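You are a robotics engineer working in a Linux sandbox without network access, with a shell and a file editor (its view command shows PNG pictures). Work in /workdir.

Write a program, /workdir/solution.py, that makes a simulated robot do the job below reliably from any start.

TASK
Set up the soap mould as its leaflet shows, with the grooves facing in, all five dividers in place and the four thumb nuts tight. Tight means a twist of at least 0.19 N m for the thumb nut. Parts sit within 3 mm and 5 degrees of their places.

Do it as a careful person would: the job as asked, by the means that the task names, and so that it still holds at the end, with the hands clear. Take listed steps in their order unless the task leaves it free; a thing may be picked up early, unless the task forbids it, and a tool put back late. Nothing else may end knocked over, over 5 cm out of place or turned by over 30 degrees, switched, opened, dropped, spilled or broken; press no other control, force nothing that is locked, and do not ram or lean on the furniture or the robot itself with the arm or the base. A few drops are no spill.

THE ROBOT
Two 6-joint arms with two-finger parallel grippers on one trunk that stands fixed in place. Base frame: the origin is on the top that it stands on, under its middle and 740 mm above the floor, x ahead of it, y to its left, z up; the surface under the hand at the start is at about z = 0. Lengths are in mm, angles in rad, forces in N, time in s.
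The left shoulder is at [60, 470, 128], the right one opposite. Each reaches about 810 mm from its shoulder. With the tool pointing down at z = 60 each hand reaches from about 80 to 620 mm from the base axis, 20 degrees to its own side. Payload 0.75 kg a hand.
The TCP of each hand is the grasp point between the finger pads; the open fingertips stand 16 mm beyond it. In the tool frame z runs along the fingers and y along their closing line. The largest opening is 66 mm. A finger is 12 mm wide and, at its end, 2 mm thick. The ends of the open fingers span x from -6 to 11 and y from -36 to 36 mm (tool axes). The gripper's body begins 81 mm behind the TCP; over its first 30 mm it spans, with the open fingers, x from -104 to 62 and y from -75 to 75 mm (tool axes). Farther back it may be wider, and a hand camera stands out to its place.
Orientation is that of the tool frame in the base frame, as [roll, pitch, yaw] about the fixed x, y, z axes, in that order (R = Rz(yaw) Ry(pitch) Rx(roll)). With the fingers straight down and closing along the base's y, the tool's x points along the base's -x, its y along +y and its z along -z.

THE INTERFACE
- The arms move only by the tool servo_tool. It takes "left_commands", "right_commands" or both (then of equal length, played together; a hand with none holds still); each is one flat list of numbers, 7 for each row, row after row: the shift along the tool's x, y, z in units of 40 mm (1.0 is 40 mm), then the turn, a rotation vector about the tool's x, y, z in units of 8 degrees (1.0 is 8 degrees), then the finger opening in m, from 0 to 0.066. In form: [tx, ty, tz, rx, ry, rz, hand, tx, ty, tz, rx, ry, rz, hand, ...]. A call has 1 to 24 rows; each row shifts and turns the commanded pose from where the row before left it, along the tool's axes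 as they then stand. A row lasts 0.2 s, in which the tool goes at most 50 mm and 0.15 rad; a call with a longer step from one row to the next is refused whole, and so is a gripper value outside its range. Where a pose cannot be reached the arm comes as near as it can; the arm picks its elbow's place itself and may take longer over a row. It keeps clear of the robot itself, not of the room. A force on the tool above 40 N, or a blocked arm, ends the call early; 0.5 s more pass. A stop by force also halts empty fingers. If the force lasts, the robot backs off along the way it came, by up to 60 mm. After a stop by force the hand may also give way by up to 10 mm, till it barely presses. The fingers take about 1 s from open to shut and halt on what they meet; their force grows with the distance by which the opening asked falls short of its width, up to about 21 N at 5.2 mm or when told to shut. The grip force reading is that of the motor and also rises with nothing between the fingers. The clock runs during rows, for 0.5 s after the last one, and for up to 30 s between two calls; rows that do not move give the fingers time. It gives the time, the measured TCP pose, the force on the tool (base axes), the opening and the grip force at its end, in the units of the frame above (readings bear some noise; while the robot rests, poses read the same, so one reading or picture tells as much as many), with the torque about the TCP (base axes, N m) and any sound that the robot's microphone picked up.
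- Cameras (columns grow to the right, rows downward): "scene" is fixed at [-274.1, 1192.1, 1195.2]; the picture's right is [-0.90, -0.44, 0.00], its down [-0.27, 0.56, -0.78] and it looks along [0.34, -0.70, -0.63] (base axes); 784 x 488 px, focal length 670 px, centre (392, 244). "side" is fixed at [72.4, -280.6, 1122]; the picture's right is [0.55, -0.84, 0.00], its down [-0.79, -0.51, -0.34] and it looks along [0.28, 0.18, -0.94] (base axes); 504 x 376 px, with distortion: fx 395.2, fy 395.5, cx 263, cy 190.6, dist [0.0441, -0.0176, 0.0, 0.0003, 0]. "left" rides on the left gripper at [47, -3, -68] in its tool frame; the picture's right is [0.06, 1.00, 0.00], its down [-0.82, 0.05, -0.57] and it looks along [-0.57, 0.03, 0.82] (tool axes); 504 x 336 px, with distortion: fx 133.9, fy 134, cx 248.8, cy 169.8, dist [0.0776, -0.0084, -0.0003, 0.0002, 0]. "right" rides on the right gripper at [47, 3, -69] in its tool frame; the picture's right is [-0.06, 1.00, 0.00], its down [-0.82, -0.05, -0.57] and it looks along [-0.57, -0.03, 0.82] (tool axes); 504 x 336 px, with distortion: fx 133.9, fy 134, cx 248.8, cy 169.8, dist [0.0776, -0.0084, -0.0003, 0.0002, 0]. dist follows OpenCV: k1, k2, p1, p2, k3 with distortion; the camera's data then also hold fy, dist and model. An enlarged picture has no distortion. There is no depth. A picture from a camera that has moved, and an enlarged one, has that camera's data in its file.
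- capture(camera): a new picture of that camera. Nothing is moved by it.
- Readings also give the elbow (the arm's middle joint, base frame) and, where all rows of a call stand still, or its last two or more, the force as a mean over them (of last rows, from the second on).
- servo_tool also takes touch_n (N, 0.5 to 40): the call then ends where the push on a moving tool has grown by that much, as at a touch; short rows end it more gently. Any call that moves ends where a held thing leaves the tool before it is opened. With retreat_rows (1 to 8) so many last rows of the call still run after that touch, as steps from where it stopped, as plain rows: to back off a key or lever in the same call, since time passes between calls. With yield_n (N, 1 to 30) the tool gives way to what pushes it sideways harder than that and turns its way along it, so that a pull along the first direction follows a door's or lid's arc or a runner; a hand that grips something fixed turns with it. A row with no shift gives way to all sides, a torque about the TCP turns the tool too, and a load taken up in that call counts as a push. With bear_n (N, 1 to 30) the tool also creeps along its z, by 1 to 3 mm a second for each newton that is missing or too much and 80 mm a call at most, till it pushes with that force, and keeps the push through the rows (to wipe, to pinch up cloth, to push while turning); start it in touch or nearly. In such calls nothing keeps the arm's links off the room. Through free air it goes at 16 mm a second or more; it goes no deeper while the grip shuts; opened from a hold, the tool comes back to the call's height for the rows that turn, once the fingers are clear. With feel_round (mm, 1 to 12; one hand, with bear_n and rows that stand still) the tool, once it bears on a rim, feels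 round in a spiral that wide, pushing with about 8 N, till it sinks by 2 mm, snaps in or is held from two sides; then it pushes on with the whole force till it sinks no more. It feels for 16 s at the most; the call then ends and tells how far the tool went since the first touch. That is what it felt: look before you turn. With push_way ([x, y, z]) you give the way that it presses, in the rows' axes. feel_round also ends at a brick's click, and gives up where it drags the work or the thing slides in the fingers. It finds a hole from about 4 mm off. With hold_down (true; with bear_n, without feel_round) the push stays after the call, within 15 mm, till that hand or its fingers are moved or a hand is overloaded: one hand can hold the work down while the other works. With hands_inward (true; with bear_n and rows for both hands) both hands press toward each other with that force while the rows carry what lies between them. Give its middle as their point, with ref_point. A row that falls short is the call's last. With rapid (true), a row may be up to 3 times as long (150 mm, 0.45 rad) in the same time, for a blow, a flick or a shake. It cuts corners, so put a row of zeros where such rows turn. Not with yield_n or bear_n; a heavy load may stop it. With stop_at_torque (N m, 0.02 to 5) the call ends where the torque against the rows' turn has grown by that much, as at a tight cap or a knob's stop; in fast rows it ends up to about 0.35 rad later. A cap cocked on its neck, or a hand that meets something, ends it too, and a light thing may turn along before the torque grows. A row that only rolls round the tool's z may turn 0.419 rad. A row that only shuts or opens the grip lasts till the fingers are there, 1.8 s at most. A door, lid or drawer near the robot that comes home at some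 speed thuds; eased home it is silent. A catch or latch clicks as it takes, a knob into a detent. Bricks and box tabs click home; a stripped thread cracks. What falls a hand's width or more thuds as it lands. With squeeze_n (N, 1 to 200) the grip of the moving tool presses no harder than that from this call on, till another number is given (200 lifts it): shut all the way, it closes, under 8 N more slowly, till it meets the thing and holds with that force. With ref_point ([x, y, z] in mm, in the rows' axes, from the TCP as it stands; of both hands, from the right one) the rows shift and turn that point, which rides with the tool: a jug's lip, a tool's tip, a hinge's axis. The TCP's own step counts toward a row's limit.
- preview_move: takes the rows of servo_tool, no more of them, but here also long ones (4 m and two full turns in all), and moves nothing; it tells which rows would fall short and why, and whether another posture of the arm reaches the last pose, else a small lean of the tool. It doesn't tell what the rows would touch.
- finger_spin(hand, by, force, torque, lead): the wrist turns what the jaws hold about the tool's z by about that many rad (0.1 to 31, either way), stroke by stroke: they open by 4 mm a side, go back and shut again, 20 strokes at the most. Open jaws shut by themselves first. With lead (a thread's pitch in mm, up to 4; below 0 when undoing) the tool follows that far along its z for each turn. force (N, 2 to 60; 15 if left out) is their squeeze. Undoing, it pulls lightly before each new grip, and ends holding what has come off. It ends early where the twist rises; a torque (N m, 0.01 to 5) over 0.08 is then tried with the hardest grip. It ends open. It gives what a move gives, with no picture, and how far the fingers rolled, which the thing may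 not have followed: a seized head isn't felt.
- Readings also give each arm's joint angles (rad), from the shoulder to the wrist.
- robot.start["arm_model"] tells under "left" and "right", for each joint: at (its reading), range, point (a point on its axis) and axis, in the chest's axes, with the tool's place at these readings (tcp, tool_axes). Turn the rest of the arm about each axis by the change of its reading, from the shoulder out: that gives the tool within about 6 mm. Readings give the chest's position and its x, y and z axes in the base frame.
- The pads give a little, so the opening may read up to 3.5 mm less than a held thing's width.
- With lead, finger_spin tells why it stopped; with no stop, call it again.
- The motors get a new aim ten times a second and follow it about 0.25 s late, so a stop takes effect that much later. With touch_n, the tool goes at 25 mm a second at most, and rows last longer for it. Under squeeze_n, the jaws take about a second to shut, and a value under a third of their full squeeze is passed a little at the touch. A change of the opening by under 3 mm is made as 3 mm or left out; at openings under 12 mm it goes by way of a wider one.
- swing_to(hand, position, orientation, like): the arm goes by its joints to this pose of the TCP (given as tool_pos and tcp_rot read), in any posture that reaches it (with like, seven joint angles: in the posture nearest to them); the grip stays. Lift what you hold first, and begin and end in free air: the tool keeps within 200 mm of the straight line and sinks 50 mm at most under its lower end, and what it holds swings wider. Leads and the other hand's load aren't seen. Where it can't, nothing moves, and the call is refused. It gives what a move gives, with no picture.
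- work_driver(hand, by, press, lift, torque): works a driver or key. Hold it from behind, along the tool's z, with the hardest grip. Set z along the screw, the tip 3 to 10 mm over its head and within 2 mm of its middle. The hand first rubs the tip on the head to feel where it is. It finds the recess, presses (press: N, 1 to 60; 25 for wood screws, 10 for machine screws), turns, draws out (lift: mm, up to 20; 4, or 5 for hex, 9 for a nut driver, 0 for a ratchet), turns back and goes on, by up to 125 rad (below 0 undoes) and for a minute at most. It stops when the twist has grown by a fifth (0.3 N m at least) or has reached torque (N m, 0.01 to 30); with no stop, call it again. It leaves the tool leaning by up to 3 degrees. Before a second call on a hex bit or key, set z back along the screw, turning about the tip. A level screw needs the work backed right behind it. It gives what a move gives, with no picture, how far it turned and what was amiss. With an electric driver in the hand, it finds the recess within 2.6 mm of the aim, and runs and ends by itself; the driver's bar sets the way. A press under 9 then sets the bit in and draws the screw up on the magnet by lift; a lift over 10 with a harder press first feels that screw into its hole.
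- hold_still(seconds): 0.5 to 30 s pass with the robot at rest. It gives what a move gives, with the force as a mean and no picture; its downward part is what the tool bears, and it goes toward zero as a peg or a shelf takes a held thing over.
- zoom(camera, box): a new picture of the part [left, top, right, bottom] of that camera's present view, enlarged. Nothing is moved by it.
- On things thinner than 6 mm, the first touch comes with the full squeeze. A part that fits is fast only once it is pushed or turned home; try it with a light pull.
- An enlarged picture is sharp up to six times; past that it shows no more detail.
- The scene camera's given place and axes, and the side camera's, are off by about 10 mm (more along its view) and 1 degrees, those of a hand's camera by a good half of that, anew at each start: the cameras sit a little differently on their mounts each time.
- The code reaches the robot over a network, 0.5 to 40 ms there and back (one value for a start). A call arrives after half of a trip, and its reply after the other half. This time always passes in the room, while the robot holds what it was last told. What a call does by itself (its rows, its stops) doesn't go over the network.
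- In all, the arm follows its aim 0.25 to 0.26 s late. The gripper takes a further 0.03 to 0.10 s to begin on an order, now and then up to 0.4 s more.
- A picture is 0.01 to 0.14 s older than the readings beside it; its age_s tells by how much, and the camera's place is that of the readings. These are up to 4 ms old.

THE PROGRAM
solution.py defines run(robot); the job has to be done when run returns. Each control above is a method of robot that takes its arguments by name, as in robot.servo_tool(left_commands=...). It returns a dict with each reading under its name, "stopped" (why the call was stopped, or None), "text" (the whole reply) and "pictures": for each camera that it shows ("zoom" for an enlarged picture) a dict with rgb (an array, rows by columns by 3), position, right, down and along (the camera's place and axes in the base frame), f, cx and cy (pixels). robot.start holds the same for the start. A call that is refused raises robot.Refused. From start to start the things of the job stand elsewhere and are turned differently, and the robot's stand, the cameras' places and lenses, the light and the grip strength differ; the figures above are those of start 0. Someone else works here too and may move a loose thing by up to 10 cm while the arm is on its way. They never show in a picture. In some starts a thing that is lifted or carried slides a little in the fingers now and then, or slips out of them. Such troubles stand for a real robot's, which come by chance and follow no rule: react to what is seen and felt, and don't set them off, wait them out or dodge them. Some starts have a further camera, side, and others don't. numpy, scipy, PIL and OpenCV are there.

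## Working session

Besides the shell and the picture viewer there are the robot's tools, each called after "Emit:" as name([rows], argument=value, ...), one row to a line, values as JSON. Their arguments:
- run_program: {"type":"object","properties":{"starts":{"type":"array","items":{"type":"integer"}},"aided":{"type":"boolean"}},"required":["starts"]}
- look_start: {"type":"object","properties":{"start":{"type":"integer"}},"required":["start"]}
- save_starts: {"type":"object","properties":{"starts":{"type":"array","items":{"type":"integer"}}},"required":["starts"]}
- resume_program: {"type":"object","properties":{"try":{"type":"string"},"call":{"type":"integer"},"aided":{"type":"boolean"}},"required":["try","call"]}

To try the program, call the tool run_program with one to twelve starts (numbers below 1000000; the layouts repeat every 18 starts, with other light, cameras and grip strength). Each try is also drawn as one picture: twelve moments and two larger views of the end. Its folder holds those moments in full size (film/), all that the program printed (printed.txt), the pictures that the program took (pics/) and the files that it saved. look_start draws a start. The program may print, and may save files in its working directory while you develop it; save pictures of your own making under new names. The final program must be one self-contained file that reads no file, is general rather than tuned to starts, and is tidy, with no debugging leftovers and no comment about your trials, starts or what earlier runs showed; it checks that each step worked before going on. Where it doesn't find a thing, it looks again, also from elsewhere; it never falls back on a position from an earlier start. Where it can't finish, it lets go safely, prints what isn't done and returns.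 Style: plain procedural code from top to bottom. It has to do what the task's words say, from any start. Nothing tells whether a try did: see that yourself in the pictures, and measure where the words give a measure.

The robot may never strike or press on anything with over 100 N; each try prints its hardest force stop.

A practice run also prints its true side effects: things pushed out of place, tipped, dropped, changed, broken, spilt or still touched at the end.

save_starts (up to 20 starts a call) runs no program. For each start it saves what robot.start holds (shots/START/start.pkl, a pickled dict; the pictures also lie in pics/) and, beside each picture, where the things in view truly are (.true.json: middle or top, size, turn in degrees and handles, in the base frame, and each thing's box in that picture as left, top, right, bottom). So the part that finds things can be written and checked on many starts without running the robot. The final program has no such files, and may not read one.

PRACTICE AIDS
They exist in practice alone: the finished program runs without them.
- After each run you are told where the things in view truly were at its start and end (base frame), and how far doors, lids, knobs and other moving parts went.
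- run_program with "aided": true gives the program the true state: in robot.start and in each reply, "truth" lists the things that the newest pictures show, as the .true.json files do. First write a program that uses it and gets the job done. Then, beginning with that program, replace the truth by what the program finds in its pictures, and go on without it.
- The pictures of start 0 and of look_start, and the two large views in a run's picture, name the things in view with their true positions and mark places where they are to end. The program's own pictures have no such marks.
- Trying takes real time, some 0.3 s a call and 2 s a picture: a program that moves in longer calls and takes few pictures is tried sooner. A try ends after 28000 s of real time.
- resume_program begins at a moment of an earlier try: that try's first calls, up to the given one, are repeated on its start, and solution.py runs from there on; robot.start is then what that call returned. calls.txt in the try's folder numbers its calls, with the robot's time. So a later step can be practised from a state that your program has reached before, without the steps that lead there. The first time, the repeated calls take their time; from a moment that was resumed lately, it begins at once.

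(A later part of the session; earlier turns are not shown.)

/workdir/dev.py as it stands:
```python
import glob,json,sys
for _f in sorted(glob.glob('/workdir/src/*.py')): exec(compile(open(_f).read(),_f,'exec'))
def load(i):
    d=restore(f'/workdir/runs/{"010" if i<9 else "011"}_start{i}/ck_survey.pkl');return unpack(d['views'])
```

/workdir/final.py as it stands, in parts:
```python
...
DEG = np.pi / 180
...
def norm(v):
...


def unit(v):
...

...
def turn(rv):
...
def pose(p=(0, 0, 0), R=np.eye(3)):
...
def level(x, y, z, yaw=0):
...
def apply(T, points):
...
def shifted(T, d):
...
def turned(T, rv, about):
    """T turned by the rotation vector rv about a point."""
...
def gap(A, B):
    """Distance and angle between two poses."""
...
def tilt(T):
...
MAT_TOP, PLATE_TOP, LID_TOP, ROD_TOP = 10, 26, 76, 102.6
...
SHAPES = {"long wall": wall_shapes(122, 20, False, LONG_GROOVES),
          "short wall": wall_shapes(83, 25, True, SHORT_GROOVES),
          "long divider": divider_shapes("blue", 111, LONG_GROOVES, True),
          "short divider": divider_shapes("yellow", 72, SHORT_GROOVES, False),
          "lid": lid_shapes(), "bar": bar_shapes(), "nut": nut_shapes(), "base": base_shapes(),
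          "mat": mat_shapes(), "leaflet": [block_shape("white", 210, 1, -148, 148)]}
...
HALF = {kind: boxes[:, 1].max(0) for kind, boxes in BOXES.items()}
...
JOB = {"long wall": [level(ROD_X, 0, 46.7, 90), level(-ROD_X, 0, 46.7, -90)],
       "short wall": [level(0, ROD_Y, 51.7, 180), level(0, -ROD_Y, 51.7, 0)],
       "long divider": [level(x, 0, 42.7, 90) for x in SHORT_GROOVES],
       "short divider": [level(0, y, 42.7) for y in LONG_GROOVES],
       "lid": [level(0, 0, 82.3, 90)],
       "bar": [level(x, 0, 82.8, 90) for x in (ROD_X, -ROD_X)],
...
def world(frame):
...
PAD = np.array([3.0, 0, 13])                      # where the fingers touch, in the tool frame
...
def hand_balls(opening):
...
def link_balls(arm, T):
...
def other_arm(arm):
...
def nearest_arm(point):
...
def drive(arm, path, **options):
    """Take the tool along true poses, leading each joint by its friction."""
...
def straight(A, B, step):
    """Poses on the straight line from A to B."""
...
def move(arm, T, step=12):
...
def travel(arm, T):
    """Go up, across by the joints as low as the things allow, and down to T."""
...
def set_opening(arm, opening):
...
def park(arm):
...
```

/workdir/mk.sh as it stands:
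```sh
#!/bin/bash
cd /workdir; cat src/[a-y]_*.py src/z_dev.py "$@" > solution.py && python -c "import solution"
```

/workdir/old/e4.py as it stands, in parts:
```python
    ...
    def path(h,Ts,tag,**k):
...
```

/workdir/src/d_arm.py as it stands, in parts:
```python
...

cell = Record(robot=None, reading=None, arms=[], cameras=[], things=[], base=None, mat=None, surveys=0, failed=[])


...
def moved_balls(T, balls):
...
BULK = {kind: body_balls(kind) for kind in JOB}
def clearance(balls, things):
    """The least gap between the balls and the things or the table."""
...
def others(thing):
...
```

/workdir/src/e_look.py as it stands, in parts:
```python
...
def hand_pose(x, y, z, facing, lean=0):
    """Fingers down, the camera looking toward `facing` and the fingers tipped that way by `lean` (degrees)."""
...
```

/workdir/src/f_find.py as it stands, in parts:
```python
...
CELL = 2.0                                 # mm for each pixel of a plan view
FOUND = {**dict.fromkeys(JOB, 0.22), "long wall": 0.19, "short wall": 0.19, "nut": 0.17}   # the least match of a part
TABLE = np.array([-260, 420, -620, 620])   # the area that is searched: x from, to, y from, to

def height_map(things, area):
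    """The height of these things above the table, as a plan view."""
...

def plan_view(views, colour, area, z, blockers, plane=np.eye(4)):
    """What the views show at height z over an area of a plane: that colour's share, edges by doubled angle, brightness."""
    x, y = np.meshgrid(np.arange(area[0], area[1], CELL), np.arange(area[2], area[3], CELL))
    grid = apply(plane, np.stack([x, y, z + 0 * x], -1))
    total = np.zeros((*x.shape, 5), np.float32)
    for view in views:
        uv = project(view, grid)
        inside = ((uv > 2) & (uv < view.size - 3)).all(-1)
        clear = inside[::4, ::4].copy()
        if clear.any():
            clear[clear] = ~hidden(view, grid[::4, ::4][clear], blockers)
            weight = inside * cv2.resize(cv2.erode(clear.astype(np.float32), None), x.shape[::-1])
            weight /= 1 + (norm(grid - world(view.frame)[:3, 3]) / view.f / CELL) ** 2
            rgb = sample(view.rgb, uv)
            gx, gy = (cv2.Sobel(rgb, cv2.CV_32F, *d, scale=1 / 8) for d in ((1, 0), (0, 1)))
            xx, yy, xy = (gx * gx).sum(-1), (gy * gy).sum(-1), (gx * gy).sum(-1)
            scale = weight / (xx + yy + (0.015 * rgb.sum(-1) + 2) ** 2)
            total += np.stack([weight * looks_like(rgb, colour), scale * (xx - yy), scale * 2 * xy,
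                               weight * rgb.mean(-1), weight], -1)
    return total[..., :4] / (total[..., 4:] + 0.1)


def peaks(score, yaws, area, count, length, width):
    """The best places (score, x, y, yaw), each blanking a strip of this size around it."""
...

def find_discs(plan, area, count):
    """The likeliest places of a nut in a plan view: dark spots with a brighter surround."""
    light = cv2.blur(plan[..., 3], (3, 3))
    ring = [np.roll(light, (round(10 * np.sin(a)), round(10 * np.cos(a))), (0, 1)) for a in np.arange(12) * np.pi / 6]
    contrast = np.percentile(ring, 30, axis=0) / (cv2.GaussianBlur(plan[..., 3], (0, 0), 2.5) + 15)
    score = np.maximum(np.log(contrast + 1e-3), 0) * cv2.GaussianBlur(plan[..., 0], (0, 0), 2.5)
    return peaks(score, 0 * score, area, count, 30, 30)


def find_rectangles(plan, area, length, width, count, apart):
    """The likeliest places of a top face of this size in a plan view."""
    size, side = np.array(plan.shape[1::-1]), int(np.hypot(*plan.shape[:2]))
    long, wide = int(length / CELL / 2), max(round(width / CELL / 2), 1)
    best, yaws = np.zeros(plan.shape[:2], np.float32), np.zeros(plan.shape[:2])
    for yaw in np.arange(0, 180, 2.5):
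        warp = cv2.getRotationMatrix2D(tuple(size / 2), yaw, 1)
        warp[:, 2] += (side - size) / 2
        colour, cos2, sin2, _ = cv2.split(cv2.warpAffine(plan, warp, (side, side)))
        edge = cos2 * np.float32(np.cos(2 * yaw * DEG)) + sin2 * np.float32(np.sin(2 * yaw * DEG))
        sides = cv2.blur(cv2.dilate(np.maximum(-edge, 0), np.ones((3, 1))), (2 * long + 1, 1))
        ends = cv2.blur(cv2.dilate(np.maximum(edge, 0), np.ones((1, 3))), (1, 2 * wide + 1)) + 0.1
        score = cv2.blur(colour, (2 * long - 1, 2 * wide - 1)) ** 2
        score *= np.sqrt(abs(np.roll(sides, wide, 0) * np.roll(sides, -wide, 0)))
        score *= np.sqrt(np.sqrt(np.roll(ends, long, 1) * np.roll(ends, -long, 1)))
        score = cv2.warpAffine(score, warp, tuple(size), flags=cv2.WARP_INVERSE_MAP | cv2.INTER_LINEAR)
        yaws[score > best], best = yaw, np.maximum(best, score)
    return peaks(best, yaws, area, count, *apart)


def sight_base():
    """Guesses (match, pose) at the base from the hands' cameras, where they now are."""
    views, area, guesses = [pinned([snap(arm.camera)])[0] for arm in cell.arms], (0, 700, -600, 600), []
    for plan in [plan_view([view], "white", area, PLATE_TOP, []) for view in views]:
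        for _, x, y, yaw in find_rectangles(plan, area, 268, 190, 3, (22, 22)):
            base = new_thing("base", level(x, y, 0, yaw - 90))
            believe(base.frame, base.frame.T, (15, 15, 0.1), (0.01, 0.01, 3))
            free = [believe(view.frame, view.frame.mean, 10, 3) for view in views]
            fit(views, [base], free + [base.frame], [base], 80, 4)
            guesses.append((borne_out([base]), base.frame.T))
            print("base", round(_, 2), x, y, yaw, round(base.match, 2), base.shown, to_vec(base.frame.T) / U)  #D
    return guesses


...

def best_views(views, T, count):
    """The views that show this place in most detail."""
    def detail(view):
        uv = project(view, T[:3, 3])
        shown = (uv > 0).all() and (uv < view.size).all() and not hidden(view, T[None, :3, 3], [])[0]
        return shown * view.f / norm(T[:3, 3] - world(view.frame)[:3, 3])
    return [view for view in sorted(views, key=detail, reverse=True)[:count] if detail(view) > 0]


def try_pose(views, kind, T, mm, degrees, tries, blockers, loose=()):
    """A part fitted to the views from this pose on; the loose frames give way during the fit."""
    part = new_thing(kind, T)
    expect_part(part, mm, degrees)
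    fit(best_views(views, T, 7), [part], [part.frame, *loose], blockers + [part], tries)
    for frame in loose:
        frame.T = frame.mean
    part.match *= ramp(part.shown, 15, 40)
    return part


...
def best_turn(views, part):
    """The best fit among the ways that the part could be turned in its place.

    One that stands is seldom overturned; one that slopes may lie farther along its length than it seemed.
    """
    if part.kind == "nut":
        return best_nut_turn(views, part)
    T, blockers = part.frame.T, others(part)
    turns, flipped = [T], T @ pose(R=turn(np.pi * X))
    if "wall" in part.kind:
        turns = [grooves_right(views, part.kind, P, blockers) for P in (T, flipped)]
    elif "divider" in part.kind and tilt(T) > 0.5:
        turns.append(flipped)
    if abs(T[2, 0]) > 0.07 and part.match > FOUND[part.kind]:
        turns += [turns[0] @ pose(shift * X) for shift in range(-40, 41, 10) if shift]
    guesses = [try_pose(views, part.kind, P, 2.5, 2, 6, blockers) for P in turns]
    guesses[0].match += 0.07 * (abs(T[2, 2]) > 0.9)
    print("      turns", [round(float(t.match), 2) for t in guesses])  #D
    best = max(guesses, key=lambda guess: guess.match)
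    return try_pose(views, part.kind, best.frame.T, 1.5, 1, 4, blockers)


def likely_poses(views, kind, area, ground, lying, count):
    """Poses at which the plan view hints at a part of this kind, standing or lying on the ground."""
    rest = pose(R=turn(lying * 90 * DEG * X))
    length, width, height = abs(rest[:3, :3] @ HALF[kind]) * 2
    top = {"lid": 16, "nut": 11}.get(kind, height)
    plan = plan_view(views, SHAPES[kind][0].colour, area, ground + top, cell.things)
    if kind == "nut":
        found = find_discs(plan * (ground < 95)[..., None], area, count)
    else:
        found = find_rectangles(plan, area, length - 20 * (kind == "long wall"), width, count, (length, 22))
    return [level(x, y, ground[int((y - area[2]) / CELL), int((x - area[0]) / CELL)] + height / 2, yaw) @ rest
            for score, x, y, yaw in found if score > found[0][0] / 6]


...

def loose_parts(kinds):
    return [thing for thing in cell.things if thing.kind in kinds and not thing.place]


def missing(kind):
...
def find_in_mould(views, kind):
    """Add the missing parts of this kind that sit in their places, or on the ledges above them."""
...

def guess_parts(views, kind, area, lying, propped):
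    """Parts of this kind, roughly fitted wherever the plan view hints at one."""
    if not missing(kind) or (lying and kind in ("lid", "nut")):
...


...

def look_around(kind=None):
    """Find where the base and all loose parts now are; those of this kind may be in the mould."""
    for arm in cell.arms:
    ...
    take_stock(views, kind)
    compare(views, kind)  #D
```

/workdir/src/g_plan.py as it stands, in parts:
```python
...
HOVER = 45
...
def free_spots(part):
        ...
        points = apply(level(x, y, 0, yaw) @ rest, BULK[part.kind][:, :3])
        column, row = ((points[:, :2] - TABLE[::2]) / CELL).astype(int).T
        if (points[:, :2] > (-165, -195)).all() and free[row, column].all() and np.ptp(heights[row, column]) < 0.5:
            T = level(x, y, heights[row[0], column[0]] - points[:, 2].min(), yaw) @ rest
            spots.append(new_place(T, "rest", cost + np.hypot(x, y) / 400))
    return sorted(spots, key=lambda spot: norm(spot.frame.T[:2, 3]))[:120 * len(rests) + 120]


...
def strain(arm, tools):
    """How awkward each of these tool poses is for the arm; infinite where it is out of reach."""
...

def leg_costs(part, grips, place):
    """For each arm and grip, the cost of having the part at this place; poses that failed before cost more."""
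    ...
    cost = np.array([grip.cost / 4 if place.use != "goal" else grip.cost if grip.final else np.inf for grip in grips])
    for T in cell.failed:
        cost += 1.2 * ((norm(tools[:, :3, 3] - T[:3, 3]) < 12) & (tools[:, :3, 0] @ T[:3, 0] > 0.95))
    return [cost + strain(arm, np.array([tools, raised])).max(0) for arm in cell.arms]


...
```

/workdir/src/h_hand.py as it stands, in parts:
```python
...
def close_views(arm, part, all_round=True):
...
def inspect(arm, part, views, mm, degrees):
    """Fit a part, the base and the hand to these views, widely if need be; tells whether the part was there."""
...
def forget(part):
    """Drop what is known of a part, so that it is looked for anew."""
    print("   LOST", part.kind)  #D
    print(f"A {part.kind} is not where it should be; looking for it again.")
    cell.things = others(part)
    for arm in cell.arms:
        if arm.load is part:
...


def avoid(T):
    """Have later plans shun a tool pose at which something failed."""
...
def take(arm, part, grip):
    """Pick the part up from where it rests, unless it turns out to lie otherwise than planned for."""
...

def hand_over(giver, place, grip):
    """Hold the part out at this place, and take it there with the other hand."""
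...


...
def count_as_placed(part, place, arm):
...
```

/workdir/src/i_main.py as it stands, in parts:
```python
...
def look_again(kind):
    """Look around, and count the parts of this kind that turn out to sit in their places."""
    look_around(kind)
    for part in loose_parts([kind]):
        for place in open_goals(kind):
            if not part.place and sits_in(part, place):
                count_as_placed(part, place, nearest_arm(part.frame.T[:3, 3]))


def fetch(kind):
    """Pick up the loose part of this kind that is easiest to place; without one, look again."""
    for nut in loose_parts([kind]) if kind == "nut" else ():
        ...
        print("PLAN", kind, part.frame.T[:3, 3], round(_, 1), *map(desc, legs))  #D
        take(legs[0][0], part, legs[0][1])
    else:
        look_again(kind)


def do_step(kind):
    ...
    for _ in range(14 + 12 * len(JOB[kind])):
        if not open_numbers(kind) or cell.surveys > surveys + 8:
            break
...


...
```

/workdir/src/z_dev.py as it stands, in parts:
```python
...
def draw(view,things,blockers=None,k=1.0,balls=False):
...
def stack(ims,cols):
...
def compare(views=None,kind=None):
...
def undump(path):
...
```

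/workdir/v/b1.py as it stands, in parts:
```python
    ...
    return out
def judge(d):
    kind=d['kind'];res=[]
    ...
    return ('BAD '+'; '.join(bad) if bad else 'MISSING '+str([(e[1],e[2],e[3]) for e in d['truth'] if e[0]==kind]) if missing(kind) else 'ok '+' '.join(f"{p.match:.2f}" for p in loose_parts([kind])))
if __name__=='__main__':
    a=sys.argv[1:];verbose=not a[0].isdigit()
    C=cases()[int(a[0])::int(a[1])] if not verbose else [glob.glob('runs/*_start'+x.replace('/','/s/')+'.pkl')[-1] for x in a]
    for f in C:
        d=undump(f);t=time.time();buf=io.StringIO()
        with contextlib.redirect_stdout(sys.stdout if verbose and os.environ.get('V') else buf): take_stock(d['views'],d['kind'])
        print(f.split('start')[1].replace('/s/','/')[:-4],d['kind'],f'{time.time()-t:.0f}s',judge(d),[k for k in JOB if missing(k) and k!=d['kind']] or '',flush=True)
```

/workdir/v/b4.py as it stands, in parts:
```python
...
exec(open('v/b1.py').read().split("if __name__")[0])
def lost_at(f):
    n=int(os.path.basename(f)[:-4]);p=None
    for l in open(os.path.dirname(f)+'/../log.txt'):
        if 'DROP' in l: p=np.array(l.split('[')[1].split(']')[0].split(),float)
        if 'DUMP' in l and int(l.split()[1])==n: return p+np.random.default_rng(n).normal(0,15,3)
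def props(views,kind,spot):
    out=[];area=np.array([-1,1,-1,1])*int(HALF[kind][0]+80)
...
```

```bash
cd /workdir && python - <<'EOF'
s=open('src/f_find.py').read()
def rep(a,b):
    global s
    assert s.count(a)==1,(s.count(a),a)
    s=s.replace(a,b)
rep('''TABLE = np.array''','''SURE = 0.3                                 # a match that leaves no doubt
TABLE = np.array''')
rep('''def plan_view(views, colour, area, z, blockers, plane=np.eye(4)):
    """What the views show at height z over an area of a plane: that colour's share, edges by doubled angle, brightness."""''',
'''def plan_view(views, colour, area, z, blockers, plane=np.eye(4)):
    """What the views show at height z over a plane: that colour's share, edges by doubled angle, brightness."""''')
rep('''def find_discs(plan, area, count):
    """The likeliest places of a nut in a plan view: dark spots with a brighter surround."""''','''def disc_scores(plan):
    """How much each place of a plan view looks like a nut or a knob: a dark spot with a brighter surround."""''')
rep('''    score = np.maximum(np.log(contrast + 1e-3), 0) * cv2.GaussianBlur(plan[..., 0], (0, 0), 2.5)
    return peaks(score, 0 * score, area, count, 30, 30)
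''','''    return np.maximum(np.log(contrast + 1e-3), 0) * cv2.GaussianBlur(plan[..., 0], (0, 0), 2.5)
''')
rep('''def find_rectangles(plan, area, length, width, count, apart):
    """The likeliest places of a top face of this size in a plan view."""''','''def rectangle_scores(plan, length, width):
    """How much each place of a plan view looks like the middle of a top face of this size, and at which yaw."""''')
rep("    return peaks(best, yaws, area, count, *apart)\n","    return best, yaws\n")
rep("find_rectangles(plan, area, 268, 190, 3, (22, 22)):","peaks(*rectangle_scores(plan, 268, 190), area, 3, 22, 22):")
rep("    return [view for view in sorted(views, key=detail, reverse=True)[:count] if detail(view) > 0]\n","    return sorted(views, key=detail, reverse=True)[:7]\n")
rep("def best_views(views, T, count):","def best_views(views, T):")
s=s.replace("best_views(views, T, 7)","best_views(views, T)")
rep('''    T, blockers = part.frame.T, others(part)
    turns, flipped = [T], T @ pose(R=turn(np.pi * X))
''','''    T, blockers = part.frame.T, others(part)
    views, turns, flipped = best_views(views, T), [T], T @ pose(R=turn(np.pi * X))
''')
a=s.index("def likely_poses(");b=s.index("def loose_parts(")
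s=s[:a]+'''def likely_poses(views, kind, area, ground, lying, count, plane=np.eye(4)):
    """Hints (score, pose) from plan views at parts of this kind that stand or lie on the ground over a plane."""
    rest = pose(R=turn(lying * 90 * DEG * X))
    length, width, height = abs(rest[:3, :3] @ HALF[kind]) * 2
    tops = {"lid": [16, height], "nut": [11]}.get(kind, [height])
    plans = [plan_view(views, shape.colour, area, ground + top, cell.things, plane)
             for shape, top in zip(SHAPES[kind], tops)]
    if kind == "nut":
        found = peaks(disc_scores(plans[0] * (ground < 95)[..., None]), 0 * ground, area, count, 30, 30)
    else:
        scores, yaws = rectangle_scores(plans[0], length - 20 * (kind == "long wall"), width)
        if kind == "lid":
            scores *= cv2.dilate(disc_scores(plans[1]), np.ones((9, 9))) + 0.05
        found = peaks(scores, yaws, area, count, length, 22)
    return [(score, plane @ level(x, y, map_at(ground, area, np.array([x, y])) + height / 2, yaw) @ rest)
            for score, x, y, yaw in found if score > found[0][0] / 6]


def core_clearance(kind, T):
    """The least gap between the known things and the inner bulk of a part at this pose."""
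    return clearance(moved_balls(T, BULK[kind] * 0.8), cell.things)


def stands_free(part):
    """Whether the part keeps out of the things that are already known."""
    spine = np.c_[apply(part.frame.T, np.linspace(-X, X, 21) * (HALF[part.kind][0] - 10)), np.zeros(21)]
    twins = [thing for thing in cell.things if thing.kind == part.kind]
    return core_clearance(part.kind, part.frame.T) > -2.5 and clearance(spine, twins) > 1


'''+s[b:]
rep('''def plan_view(''','''def map_at(image, area, points):
    """The values of a plan view at these points."""
    column, row = np.moveaxis(((points[..., :2] - area[::2]) / CELL).astype(int), -1, 0)
    return image[np.clip(row, 0, len(image) - 1), np.clip(column, 0, image.shape[1] - 1)]


def plan_view(''')
a=s.index("def guess_parts(");b=s.index("def look_around(")
s=s[:a]+'''def ways_to_rest(kind):
    """Whether a part of this kind can stand (0), or lie on its side too (1)."""
    return [0] if kind in ("lid", "nut") else [0, 1]


def guess_parts(views, kind, lying, propped):
    """Parts of this kind, roughly fitted wherever the plan view of the table hints at one."""
    if not missing(kind) or lying not in ways_to_rest(kind):
        return []
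    ground = height_map([thing for thing in cell.things if propped or thing.kind in ("mat", "base")], TABLE)
    ground = cv2.morphologyEx(ground, cv2.MORPH_OPEN, np.ones((5, 5)))
    if kind == "lid" or (propped and kind != "nut"):
        ground = cv2.dilate(ground, np.ones((41, 41)))
    degrees = (15, 15, 3) if lying or propped else (3, 3, 2)
    guesses = [try_pose(views, kind, T, (5, 5, 6), degrees, 24, cell.things)
               for _, T in likely_poses(views, kind, TABLE, ground, lying, missing(kind) + 3)]
    return [guess for guess in guesses if guess.match > 0.1]


def guess_fallen(views, kind):
    """Parts of this kind, roughly fitted on level and sloping planes round the spot where one was last lost."""
    area = np.array([-1, 1, -1, 1]) * int(HALF[kind][0] + 70)
    ground, hints = height_map([], area), []
    for slope, heading in [(0, 0), *product((22, 44), range(0, 360, 45))]:
        for height, lying in product(range(-5, 116, 20), ways_to_rest(kind)):
            plane = level(*cell.lost[:2], height, heading) @ pose(R=turn(slope * DEG * Y))
            hints += likely_poses(views, kind, area, ground, lying, 2, plane)
    poses = [T for _, T in sorted(hints, key=lambda hint: -hint[0]) if core_clearance(kind, T) > -8]
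    guesses = [try_pose(views, kind, T, 6, 12, 24, cell.things) for T in poses[:60]]
    print("  fallen", [(k, round(float(g.match), 2), *g.frame.T[:3, 3].round().tolist()) for k, g in sorted(enumerate(guesses), key=lambda e: -e[1].match) if stands_free(g)][:4])  #D
    return [guess for guess in guesses if guess.match > FOUND[kind] + 0.04]


def admit(views, guesses):
    """Add the best of these guesses to the known things, as long as parts are missing."""
    for part in sorted(guesses, key=lambda guess: -guess.match):
        if missing(part.kind) and (part.kind == "nut" or stands_free(part)):
            first = part.match  #D
            part = best_turn(views, part)
            print("  find", part.kind, part.frame.T[:3, 3].round(), round(first, 2), round(part.match, 2), part.shown)  #D
            if part.match > FOUND[part.kind] and stands_free(part):
                cell.things.append(part)


def find_parts(views):
    """Add the missing parts that these views show to the known things; long and short walls compete."""
    for lying, propped in ((0, 0), (1, 0), (1, 1), (0, 1)):
        for kinds in (["lid"], ["long divider"], ["short divider"], ["bar"], ["long wall", "short wall"], ["nut"]):
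            guesses = [guess for kind in kinds for guess in guess_parts(views, kind, lying, propped)]
            admit(views, [best_turn(views, guess) for guess in guesses] if len(kinds) > 1 else guesses)


def find_fallen(views, kind):
    """Search harder for the parts of this kind that are missing or in doubt."""
    doubtful = [part for part in loose_parts([kind]) if part.match < SURE]
    for part in doubtful:
        cell.things = others(part)
    if missing(kind):
        admit(views, doubtful + guess_fallen(views, kind))


def take_stock(views, kind):
    """Drop the loose parts that these views do not bear out, and find the missing ones."""
    for part in loose_parts(JOB):
        guess = try_pose(views, part.kind, part.frame.T, 1.5, 1.5, 4, others(part))
        part.match = guess.match
        if guess.match < FOUND[part.kind] or gap(guess.frame.T, part.frame.T)[0] > 4:
            print("  gone", part.kind, part.frame.T[:3, 3], guess.match)  #D
            cell.things = others(part)
    if kind:
        find_in_mould(views, kind)
    find_parts(views)
    if kind and kind != "nut":
        find_fallen(views, kind)


'''+s[b:]
open('src/f_find.py','w').write(s)

s=open('src/d_arm.py').read()
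rep('''cell = Record(robot=None, reading=None, arms=[], cameras=[], things=[], base=None, mat=None, surveys=0, failed=[])''',
'''cell = Record(robot=None, reading=None, arms=[], cameras=[], things=[], base=None, mat=None,
              surveys=0, failed=[], lost=np.zeros(3))''')
open('src/d_arm.py','w').write(s)

s=open('src/g_plan.py').read()
rep('''        column, row = ((points[:, :2] - TABLE[::2]) / CELL).astype(int).T
        if (points[:, :2] > (-165, -195)).all() and free[row, column].all() and np.ptp(heights[row, column]) < 0.5:
            T = level(x, y, heights[row[0], column[0]] - points[:, 2].min(), yaw) @ rest
''','''        under = map_at(heights, TABLE, points)
        if (points[:, :2] > (-165, -195)).all() and map_at(free, TABLE, points).all() and np.ptp(under) < 0.5:
            T = level(x, y, under[0] - points[:, 2].min(), yaw) @ rest
''')
open('src/g_plan.py','w').write(s)

s=open('src/h_hand.py').read()
rep('''    print(f"A {part.kind} is not where it should be; looking for it again.")
    cell.things = others(part)
''','''    print(f"Looking for a {part.kind} again.")
    cell.things, cell.lost = others(part), world(part.frame)[:3, 3]
''')
open('src/h_hand.py','w').write(s)

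s=open('v/b1.py').read()
rep("def judge(d):",'''def lost_at(f):
    n=int(os.path.basename(f)[:-4]);p=np.zeros(3)
    for l in open(os.path.dirname(f)+'/../log.txt'):
        if 'DROP' in l or 'left the tool' in l: p=np.array(l.split('[')[-1].split(']')[0].split(),float)
        if 'DUMP' in l and int(l.split()[1])==n: return p+np.random.default_rng(n).normal(0,15,3)
def judge(d):''')
rep("        d=undump(f);t=time.time()","        cell.lost=lost_at(f);d=undump(f);t=time.time()")
open('v/b1.py','w').write(s)
EOF
grep -n "find_parts\|find_rectangles\|find_discs\|best_views" src/*.py v/f1.py v/m2.py | cut -c1-150; cat v/f1.py
```

```text
src/f_find.py:151:def best_views(views, T):
src/f_find.py:164:    fit(best_views(views, T), [part], [part.frame, *loose], blockers + [part], tries)
src/f_find.py:176:    for view, side in product(best_views(views, T), (1, -1)):
src/f_find.py:214:    views, turns, flipped = best_views(views, T), [T], T @ pose(R=turn(np.pi * X))
src/f_find.py:327:def find_parts(views):
src/f_find.py:354:    find_parts(views)
v/f1.py:22:    find_parts(V,TABLE);print=_print
exec(open('/workdir/dev.py').read())
cv2.setNumThreads(1)
noside='n' in sys.argv;verbose='v' in sys.argv
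_print=print
def report(i):
    out=[]
    for k,T,t in truth(i):
        c=[p for p in cell.things if p.kind==k]
        p=min(c,key=lambda p:norm(p.frame.T[:3,3]-T[:3,3])) if c else None
        if p is None or norm(p.frame.T[:3,3]-T[:3,3])>15: out.append(f'MISSED {k} {T[:3,3]} t{t}');continue
        F=p.frame.T;dy=(np.degrees(np.arctan2(F[1,0],F[0,0])-np.arctan2(T[1,0],T[0,0]))+180)%360-180
        if 'wall' not in k or t>45: dy=(dy+90)%180-90
        if k=='nut': dy=0
        d=norm(F[:3,3]-T[:3,3]);dt=tilt(F)/DEG-t
        if d>3.5 or abs(dy)>3 or abs(dt)>(12 if k=='nut' else 4): out.append(f'BAD {k} {T[:3,3]} t{t}: d{d:.1f} yaw{dy:.0f} tilt{dt:.0f} m{p.match:.2f}')
    return out
for i in [int(a) for a in sys.argv[1:] if a.isdigit()]:
    V=load(i)
    if noside: V=V[:3]+V[6:]
    t0=time.process_time()
    if not verbose: print=lambda *a:None
    find_parts(V,TABLE);print=_print
    print('==',i,f'{time.process_time()-t0:.0f}s',' '.join(f"{k[:1]+k.split()[-1][:1]}:{min([p.match for p in cell.things if p.kind==k]+[9]):.2f}" for k in JOB),*report(i),flush=True)
```

```bash
cd /workdir && sed -i 's/find_parts(V,TABLE)/find_parts(V)/' v/f1.py && export OMP_NUM_THREADS=1 OPENBLAS_NUM_THREADS=1; (python v/b1.py 0 2 > /tmp/b0.txt 2>&1; python v/f1.py 0 1 2 3 4 5 6 7 8 > /tmp/f0.txt 2>&1) & (python v/b1.py 1 2 > /tmp/b1.txt 2>&1; python v/f1.py n 9 10 11 12 13 14 15 16 17 > /tmp/f1.txt 2>&1); wait; cat /tmp/b0.txt /tmp/b1.txt | sort | awk '$0 !~ / [0-9]?[0-9]s ok/ || $0 ~ / [3-9][0-9]s ok/' | cut -c1-190; cat /tmp/b0.txt /tmp/b1.txt | grep -c " ok"; cat /tmp/f0.txt /tmp/f1.txt
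```

```text
Still running in the background as job /tmp/bash_jobs.1000/47978416796c (pid 4825).
```

```bash
cd /workdir; cat /tmp/bash_jobs.1000/47978416796c/rc 2>/dev/null; cat /tmp/b0.txt /tmp/b1.txt | sort | awk '$0 !~ / [0-9]?[0-9]s ok/ || $0 ~ / [3-9][0-9]s ok/' | cut -c1-190; cat /tmp/b0.txt /tmp/b1.txt | grep -c " ok"; cat /tmp/f0.txt /tmp/f1.txt
```

```text
1003/0435 short wall 93s ok 0.43 0.52 
1003/0905 long divider 120s BAD [26. -0. 41.] t10 m0.44 | [23.  0. 43.] y-90.0 t0 
1003/0977 short divider 119s ok 0.53 0.39 0.33 
1003/1497 lid 108s ok 0.46 
1003/1748 bar 168s ok 0.61 0.29 
1009/0158 long wall 145s ok 0.45 0.45 
1014/1127 short divider 62s ok 0.43 0.46 
1014/1335 short divider 106s ok 0.44 
1014/1602 lid 83s ok 0.40 
1014/1800 lid 94s ok 0.43 
1015/0394 short wall 81s ok 0.50 0.44 
81/1626 short divider 70s ok 0.40 
99991/0671 long divider 125s BAD [-21.  -8.  43.] t10 m0.52 | [-24.   1.  43.] y-90.0 t0 
49cat: /tmp/f0.txt: No such file or directory
```

```bash
cd /workdir; export OMP_NUM_THREADS=1 OPENBLAS_NUM_THREADS=1; cat > v/t1.py <<'EOF'
exec(open('v/b1.py').read().split("if __name__")[0])
ims=[]
for x in ('1003/0905','99991/0671'):
    f=glob.glob('runs/*_start'+x.replace('/','/s/')+'.pkl')[-1]
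    d=undump(f);views=d['views'];kind=d['kind']
    find_in_mould(views,kind);p=cell.things[-1];print(p.frame.T[:3,3],tilt(p.frame.T)/DEG,p.match,p.shown)
    for v in best_views(views,p.frame.T)[:3]: ims.append(draw(v,[p],k=600/v.size[0]))
    for v in best_views(views,p.frame.T):
        q=try_pose([v],kind,p.frame.T,.01,.01,1,others(p));print('   ',world(v.frame)[:3,3].round(),round(v.f),round(q.match,2),q.shown)
cv2.imwrite('/tmp/m.jpg',stack(ims,3))
EOF
python v/t1.py
```

```text
  in mould long divider 1 [np.float64(0.27), np.float64(0.22)] [0.2 0.1 1.2]
      turns [0.41]
[24.63  1.38 43.97] 6.127461017127833 0.2887525187248334 913
    [-220.  673.  884.] 1270 0.33 83
    [-18.  51. 321.] 288 0.3 188
    [-23. -44. 325.] 288 0.26 184
    [-220.  673.  884.] 1061 0.29 98
    [ -23. -194.  278.] 288 0.15 173
    [-20. 200. 277.] 288 0.28 159
    [-220.  673.  884.] 911 0.24 83
  in mould long divider 0 [np.float64(0.28), np.float64(0.12)] [-0.6  0.7 -0.1]
      turns [0.35]
  in mould long divider 1 [np.float64(0.0), np.float64(0.01)] [-0.9  0.3 49.6]
[-23.47   0.83  42.57] 0.27222114686089666 0.2836643586867787 934
    [-65.  36. 319.] 288 0.26 133
    [-65. -36. 330.] 288 0.26 130
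    [-65. 189. 272.] 288 0.3 208
    [ -63. -185.  277.] 288 0.29 205
    [-65.  36. 319.] 144 0.32 77
    [-65. -36. 330.] 144 0.32 75
    [-65. 189. 272.] 144 0.25 106
```

View /tmp/m.jpg

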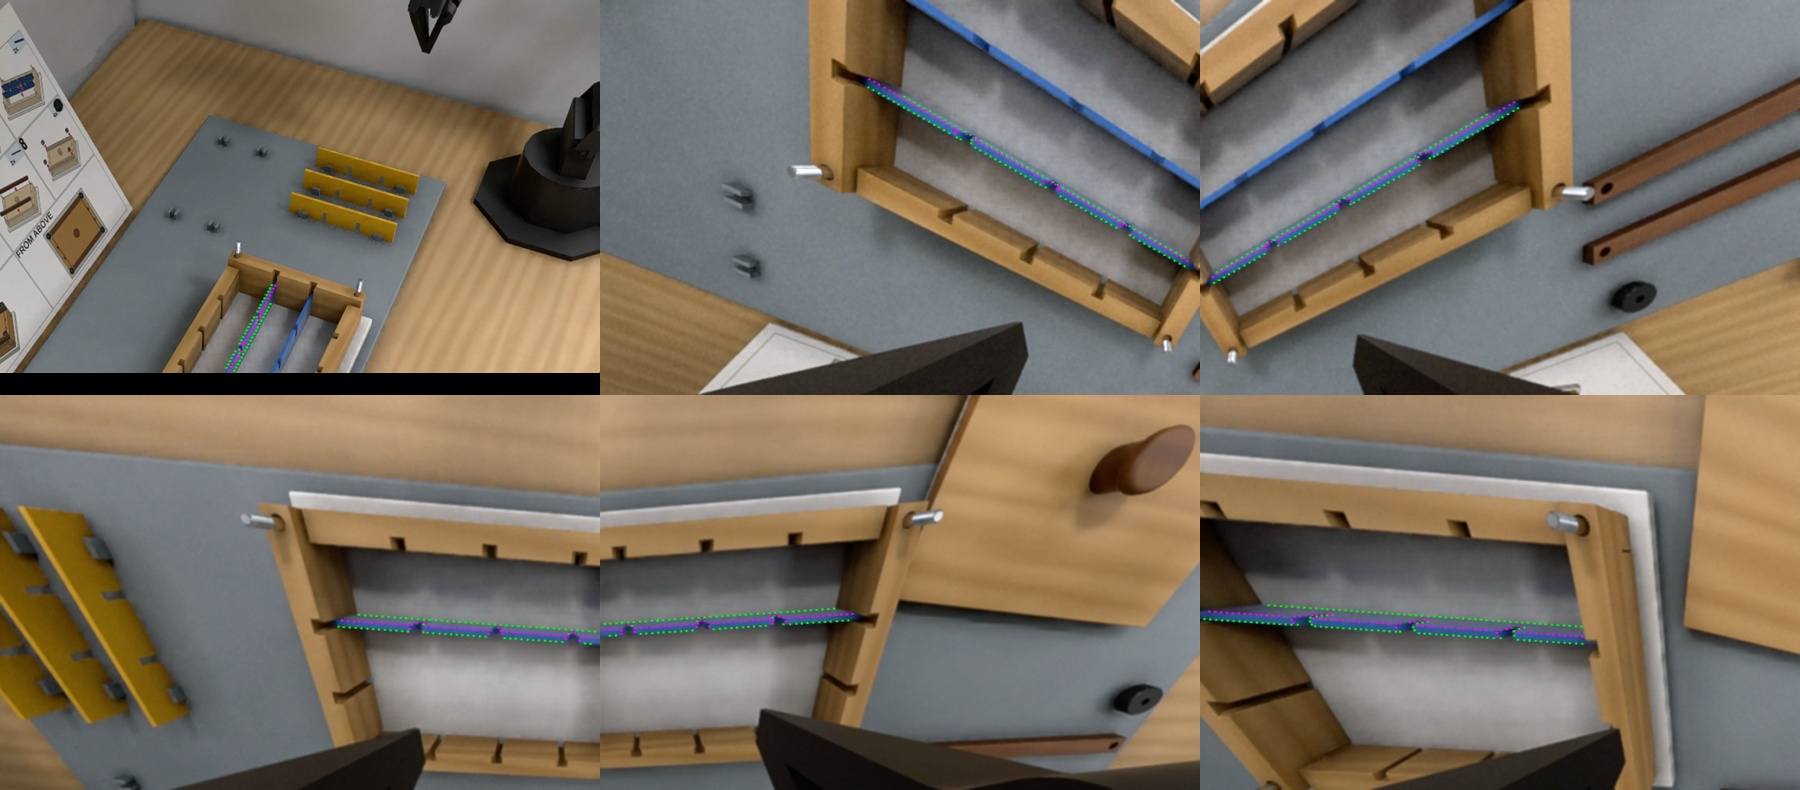

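```bash
cd /workdir && python - <<'EOF'
def rep(a,b):
    global s
    assert s.count(a)==1,(s.count(a),a)
    s=s.replace(a,b)
s=open('src/f_find.py').read()
rep('''    find_parts(views)
    if kind and kind != "nut":
        find_fallen(views, kind)
''','''    find_parts(views)
''')
rep('''    """Find where the base and all loose parts now are; those of this kind may be in the mould."""''','''    """Find where the base and all loose parts now are (those of this kind may be in the mould); returns the views."""''')
rep('''    compare(views, kind)  #D
''','''    compare() if not kind else 0  #D
    return views
''')
open('src/f_find.py','w').write(s)

s=open('src/i_main.py').read()
rep('''    """Look around, and count the parts of this kind that turn out to sit in their places."""
    look_around(kind)
''','''    """Look around, count the parts of this kind that turn out to sit in their places, and search for the rest."""
    views = look_around(kind)
''')
rep('''                count_as_placed(part, place, nearest_arm(part.frame.T[:3, 3]))
''','''                count_as_placed(part, place, nearest_arm(part.frame.T[:3, 3]))
    if kind != "nut":
        find_fallen(views, kind)
    compare(views, kind)  #D
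''')
rep('''    """Pick up the loose part of this kind that is easiest to place; without one, look again."""''',
'''    """Pick up the loose part of this kind that is easiest to place; without one, make room and look again."""''')
rep('''        take(legs[0][0], part, legs[0][1])
    else:
        look_again(kind)
''','''        take(legs[0][0], part, legs[0][1])
    elif not any(shove(part) for part in loose_parts([kind])):
        look_again(kind)
''')
rep("cell.surveys > surveys + 8:","cell.surveys > surveys + 11:")
open('src/i_main.py','w').write(s)

s=open('v/b1.py').read()
rep("take_stock(d['views'],d['kind'])","look_around=lambda kind:(take_stock(d['views'],kind),d['views'])[1];compare=lambda *a:0;look_again(d['kind'])")
open('v/b1.py','w').write(s)

s=open('src/g_plan.py').read()
s+='''

def likely_pushes(part):
    """Pushes (start, shift) of a fingertip that would give a hemmed-in part more room, the best first."""
    points, long_side = apply(part.frame.T, BULK[part.kind][:, :3]), part.frame.T[:3, 0]
    middle, floor, pushes = points.mean(0), points[:, 2].min(), []
    open_ground = height_map(others(part), TABLE) < max(floor, MAT_TOP) + 4
    room = cv2.distanceTransform(open_ground.astype(np.uint8), cv2.DIST_L2, 3) * CELL
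    for quarter in range(4):
        way = turn(quarter * 90 * DEG * Z) @ unit(long_side * (1, 1, 0))
        sideways = np.cross(Z, way)
        along, across = (points - middle) @ way, (points - middle) @ sideways
        spread = np.mean(along ** 2 + across ** 2)
        for offset in np.linspace(across.min() + 7, across.max() - 7, int(np.ptp(across) / 15) + 1):
            near = abs(across - offset) < 9
            rear = near & (along < along[near].min() + 3)
            low, high = points[rear, 2].min(), points[near, 2].max()
            start = middle + (along[rear].min() - 3) * way + offset * sideways
            start[2] = max(low - 1, (low + high) / 2 - 4)
            share = np.maximum(spread + across * offset, 0) / (spread + offset ** 2)
            for length in (30, 50, 75):
                gaps = map_at(room, TABLE, points + np.outer(length * share, way))
                gain = np.minimum(gaps, 50).mean() - 100 * np.mean(gaps == 0) - length / 50
                pushes.append((gain, start, length * way))
    return [push[1:] for push in sorted(pushes, key=lambda push: -push[0])]


def plan_push(part):
    """The arm, its tool's pose and the shift of the best push that shut fingers can make on a part; or None."""
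    for start, shift in likely_pushes(part):
        heading, tip = np.arctan2(shift[1], shift[0]) / DEG, pose((-PAD[0], 0, -16))
        leans = [0 * X] + [turn((heading + side) * DEG * Z) @ Y * 0.42 for side in range(0, 360, 90)]
        tools = np.array([turned(hand_pose(*start, heading + facing) @ tip, lean, start)
                          for facing, lean in product(range(0, 360, 90), leans)])
        for arm in cell.arms:
            stations = [[shifted(T, d) for T in tools] for d in (HOVER * Z, 0 * Z, shift)]
            cost = strain(arm, np.array(stations)).max(0)
            for T in tools[np.argsort(cost)[:np.isfinite(cost).sum()]]:
                balls = np.vstack([moved_balls(shifted(T, 2 * Z), hand_balls(0)), link_balls(arm, T)[:6]])
                if (clearance(balls, [part]) > -1.5 and not failed_before(T[None])[0] and
                        all(clearance(balls + (*d, 0), others(part)) > 0 for d in (0 * Z, 25 * Z, shift / 2, shift))):
                    return arm, T, shift
    return None
'''
rep('''    for T in cell.failed:
        cost += 1.2 * ((norm(tools[:, :3, 3] - T[:3, 3]) < 12) & (tools[:, :3, 0] @ T[:3, 0] > 0.95))
    return [cost + strain(arm, np.array([tools, raised])).max(0) for arm in cell.arms]
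''','''    return [cost + 1.2 * failed_before(tools) + strain(arm, np.array([tools, raised])).max(0) for arm in cell.arms]
''')
rep('''def leg_costs(''','''def failed_before(tools):
    """How often something has failed at each of these tool poses."""
    near = [(norm(tools[:, :3, 3] - T[:3, 3]) < 12) & (tools[:, :3, 0] @ T[:3, 0] > 0.95) for T in cell.failed]
    return sum(near, np.zeros(len(tools)))


def leg_costs(''')
open('src/g_plan.py','w').write(s)

s=open('src/h_hand.py').read()
rep('''def hand_over(giver''','''def shove(part):
    """Push a part that no grip can get round to where it has more room; tells whether that was tried."""
    push = plan_push(part)
    if not push:
        return False
    arm, T, shift = push
    print("PUSH", part.kind, arm.name, part.frame.T[:3, 3], T[:3, 3], T[:3, 2], shift)  #D
    before = part.frame.T
    park(other_arm(arm))
    set_opening(arm, 66)
    seen = travel(arm, shifted(T, 2 * HOVER * Z)) and inspect(arm, part, close_views(arm, part), 2.5, 1.5)
    if seen and gap(before, part.frame.T)[0] < 5:
        T = shifted(T, part.frame.T[:3, 3] - before[:3, 3])
        set_opening(arm, 0)
        move(arm, shifted(T, 20 * Z), 5)
        inspect(arm, part, close_views(arm, part, False), 1, 0.5)
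        for height in (10, 0):
            move(arm, shifted(T, height * Z), 4)
        print("   at push", (arm.frame.T[:3, 3] - T[:3, 3]).round(1), cell.reading[arm.name + "_wrist_force"])  #D
        drive(arm, straight(T, shifted(T, shift), 4), touch_n=25)
        print("   pushed", (arm.frame.T[:3, 3] - T[:3, 3] - shift).round(1), cell.reading[arm.name + "_wrist_force"])  #D
        move(arm, shifted(arm.frame.T, 2 * HOVER * Z - shift / 8), 6)
    avoid(T)
    forget(part)
    return True


def hand_over(giver''')
open('src/h_hand.py','w').write(s)
EOF
cat > v/p2.py <<'EOF'
import sys,glob
exec(open('dev.py').read())
for s in sys.argv[1:]:
    f=sorted(glob.glob(f'runs/034_start{s}/s/*.pkl'))[-1]
    d=undump(f);kind=d['kind'];views=d['views']
    for part in loose_parts([kind]):
        t=time.time();p=plan_push(part);P=likely_pushes(part)
        print('==',s,kind,part.frame.T[:3,3].round(),round(time.time()-t,1),len(P))
        if p:
            arm,T,shift=p;tip=apply(T,(3,0,16));k=[k for k,q in enumerate(P) if norm(q[0]-tip)<.1 and norm(q[1]-shift)<.1]
            print('   ',arm.name,k,'tip',tip.round(1),'z',T[:3,2],'y',T[:3,1],'shift',shift.round())
EOF
python v/p2.py 1003 1009 1014 1015 80 83 99991; cat /tmp/b0.txt /tmp/b1.txt | sort | awk '$0 !~ / [0-9]?[0-9]s ok/ || $0 ~ / [3-9][0-9]s ok/' | cut -c1-190 | tail -8; cat /tmp/b0.txt /tmp/b1.txt | grep -c " ok"; cat /tmp/f0.txt /tmp/f1.txt
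```

```text
== 1003 bar [115.  22.  17.] 0.8 114
    right [51] tip [ 115.6 -102.6   12.8] z [-0.01  0.41 -0.91] y [-1.   -0.01  0.  ] shift [-1. 75.  0.]
== 1009 long wall [117.  -3.  18.] 0.8 120
    left [52] tip [117.5 122.   13.6] z [-0.   -0.41 -0.91] y [ 1. -0.  0.] shift [ -0. -30.   0.]
== 1014 bar [ 73. 147.  16.] 0.4 114
    left [22] tip [116.4 135.5  12.5] z [-0.    0.41 -0.91] y [ 0.   -0.91 -0.41] shift [-0. 75.  0.]
== 1015 short wall [ -22. -149.   28.] 1.0 96
    right [24] tip [ -84.5 -119.8   36.2] z [ 0.41 -0.   -0.91] y [-0.91  0.   -0.41] shift [ -0. -75.   0.]
== 80 short wall [  32. -263.   23.] 0.8 96
    right [27] tip [  80.2 -292.1   25.4] z [ 0.  0. -1.] y [-0.  1.  0.] shift [-0. 75.  0.]
== 83 long wall [128.  -7.  17.] 0.8 120
    right [51] tip [ 107.9 -131.    12.7] z [ 0.02  0.41 -0.91] y [-1.    0.05 -0.  ] shift [ 2. 30.  0.]
== 99991 long divider [117. -64.  12.] 0.6 108
    right [22] tip [ 97.5 -93.6   9.4] z [-0.41  0.   -0.91] y [ 0.91 -0.   -0.41] shift [30. -0.  0.]
1009/0158 long wall 145s ok 0.45 0.45 
1014/1127 short divider 62s ok 0.43 0.46 
1014/1335 short divider 106s ok 0.44 
1014/1602 lid 83s ok 0.40 
1014/1800 lid 94s ok 0.43 
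1015/0394 short wall 81s ok 0.50 0.44 
81/1626 short divider 70s ok 0.40 
99991/0671 long divider 125s BAD [-21.  -8.  43.] t10 m0.52 | [-24.   1.  43.] y-90.0 t0 
49
== 9 31s lw:0.46 sw:0.43 ld:0.35 sd:0.49 ll:0.53 bb:0.54 nn:0.39
== 10 30s lw:0.46 sw:0.47 ld:0.32 sd:0.42 ll:0.58 bb:0.44 nn:0.35 BAD nut [146. 457.  13.] t90: d4.5 yaw0 tilt-8 m0.35cat: /tmp/f0.txt: No such file or directory
```

```bash
cd /workdir; ps aux | grep "v/[bf]1.py" | grep -v grep | cut -c1-150; wc -l /tmp/b0.txt /tmp/b1.txt; tail -n 5 /tmp/b0.txt /tmp/b1.txt | cut -c1-200; for s in 1009 83 1015 80 99991; do grep CHECKPOINT runs/034_start$s/log.txt | tail -8 | head -3; done; cat main_step.py
```

```text
  19 /tmp/b0.txt
  32 /tmp/b1.txt
  51 total
==> /tmp/b0.txt <==
1014/1980 bar 3s ok 0.49 0.45 
1015/0278 long wall 5s ok 0.47 
80/0169 long wall 8s ok 0.52 0.52 
80/0303 long wall 5s ok 0.51 0.44 
80/0589 short wall 15s ok 0.56 0.48 

==> /tmp/b1.txt <==
82/0862 long divider 1s ok 0.36 
82/1078 short divider 4s ok 0.48 0.58 
99991/0158 long wall 5s ok 0.46 0.47 
99991/0408 short wall 5s ok 0.55 0.54 
99991/0671 long divider 125s BAD [-21.  -8.  43.] t10 m0.52 | [-24.   1.  43.] y-90.0 t0 
CHECKPOINT long wall call 273 t 359.9 real 513 cpu 68
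CHECKPOINT long wall call 322 t 414.2 real 564 cpu 72
CHECKPOINT long wall call 370 t 462.9 real 610 cpu 76
CHECKPOINT long wall call 276 t 341.8 real 497 cpu 63
CHECKPOINT long wall call 325 t 388.5 real 540 cpu 67
CHECKPOINT long wall call 375 t 437.8 real 586 cpu 71
CHECKPOINT short wall call 525 t 667.2 real 875 cpu 110
CHECKPOINT short wall call 574 t 726.9 real 932 cpu 122
CHECKPOINT short wall call 620 t 770.6 real 971 cpu 125
CHECKPOINT short wall call 739 t 874.2 real 1039 cpu 123
CHECKPOINT short wall call 789 t 923.7 real 1081 cpu 128
CHECKPOINT short wall call 838 t 972.5 real 1126 cpu 132
CHECKPOINT long divider call 744 t 922.7 real 1094 cpu 116
CHECKPOINT long divider call 791 t 970.4 real 1135 cpu 120
CHECKPOINT long divider call 837 t 1017.8 real 1176 cpu 123
def run(robot):
    robot=Counted(robot)
    d=restore(find_ck(robot.start),robot)
    try:
        do_step(next(k for k in JOB if open_numbers(k)))
    finally:
        print('END call',DEV.calls,'t',cell.reading['clock'],'real',round(time.time()-DEV.t0),'cpu',round(time.process_time()))
```

```bash
cd /workdir; ./mk.sh main_step.py
```

```text
(no output)
```

Emit:
resume_program(try="034_start1009", call=322, aided=true)

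```text
start 1009: the program ran to its end; ended at 833 s after 320 calls; force stops 0; side effects: none; picture: runs/035_start1009/film.png
truly, at the start (base frame, mm): long mould wall middle [460.0, -5.0, 30.0], turned -90.0 degrees; short mould wall middle [303.0, -183.0, 35.0], turned -180.0 degrees; long divider middle [460.0, -305.0, 26.0], turned -90.0 degrees; clamp bar middle [425.0, 290.0, 16.0], turned -90.0 degrees; long mould wall middle [518.0, -5.0, 30.0], turned 90.0 degrees; short mould wall middle [303.0, -233.0, 35.0], turned 0.0 degrees; long divider middle [518.0, -305.0, 26.0], turned -90.0 degrees; clamp bar middle [475.0, 290.0, 16.0], turned -90.0 degrees; short divider middle [310.0, -295.0, 26.0], turned 0.0 degrees; short divider middle [310.0, -347.0, 26.0], turned 0.0 degrees; short divider middle [310.0, -399.0, 26.0], turned 0.0 degrees; mould lid middle [218.0, 261.0, 32.0], turned 81.0 degrees; thumb nut middle [379.0, 396.0, 18.0], turned -141.0 degrees; thumb nut middle [575.0, 368.0, 11.0], turned -16.0 degrees; thumb nut middle [520.0, 323.0, 18.0], turned 71.0 degrees; thumb nut middle [518.0, 188.0, 18.0], turned -109.0 degrees
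truly, at the end (base frame, mm): long mould wall middle [239.0, -4.0, 47.0], turned -90.0 degrees; short mould wall middle [303.0, -183.0, 35.0], turned 180.0 degrees; long divider middle [460.0, -305.0, 26.0], turned -90.0 degrees; clamp bar middle [425.0, 290.0, 16.0], turned -90.0 degrees; long mould wall middle [389.0, -4.0, 47.0], turned 90.0 degrees; short mould wall middle [303.0, -233.0, 35.0], turned 0.0 degrees; long divider middle [518.0, -305.0, 26.0], turned -90.0 degrees; clamp bar middle [475.0, 290.0, 16.0], turned -90.0 degrees; short divider middle [310.0, -295.0, 26.0], turned 0.0 degrees; short divider middle [310.0, -347.0, 26.0], turned 0.0 degrees; short divider middle [310.0, -399.0, 26.0], turned 0.0 degrees; mould lid middle [218.0, 261.0, 32.0], turned 81.0 degrees; thumb nut middle [379.0, 396.0, 18.0], turned -141.0 degrees; thumb nut middle [575.0, 368.0, 11.0], turned -16.0 degrees; thumb nut middle [520.0, 323.0, 18.0], turned 71.0 degrees; thumb nut middle [518.0, 188.0, 18.0], turned -109.0 degrees
```

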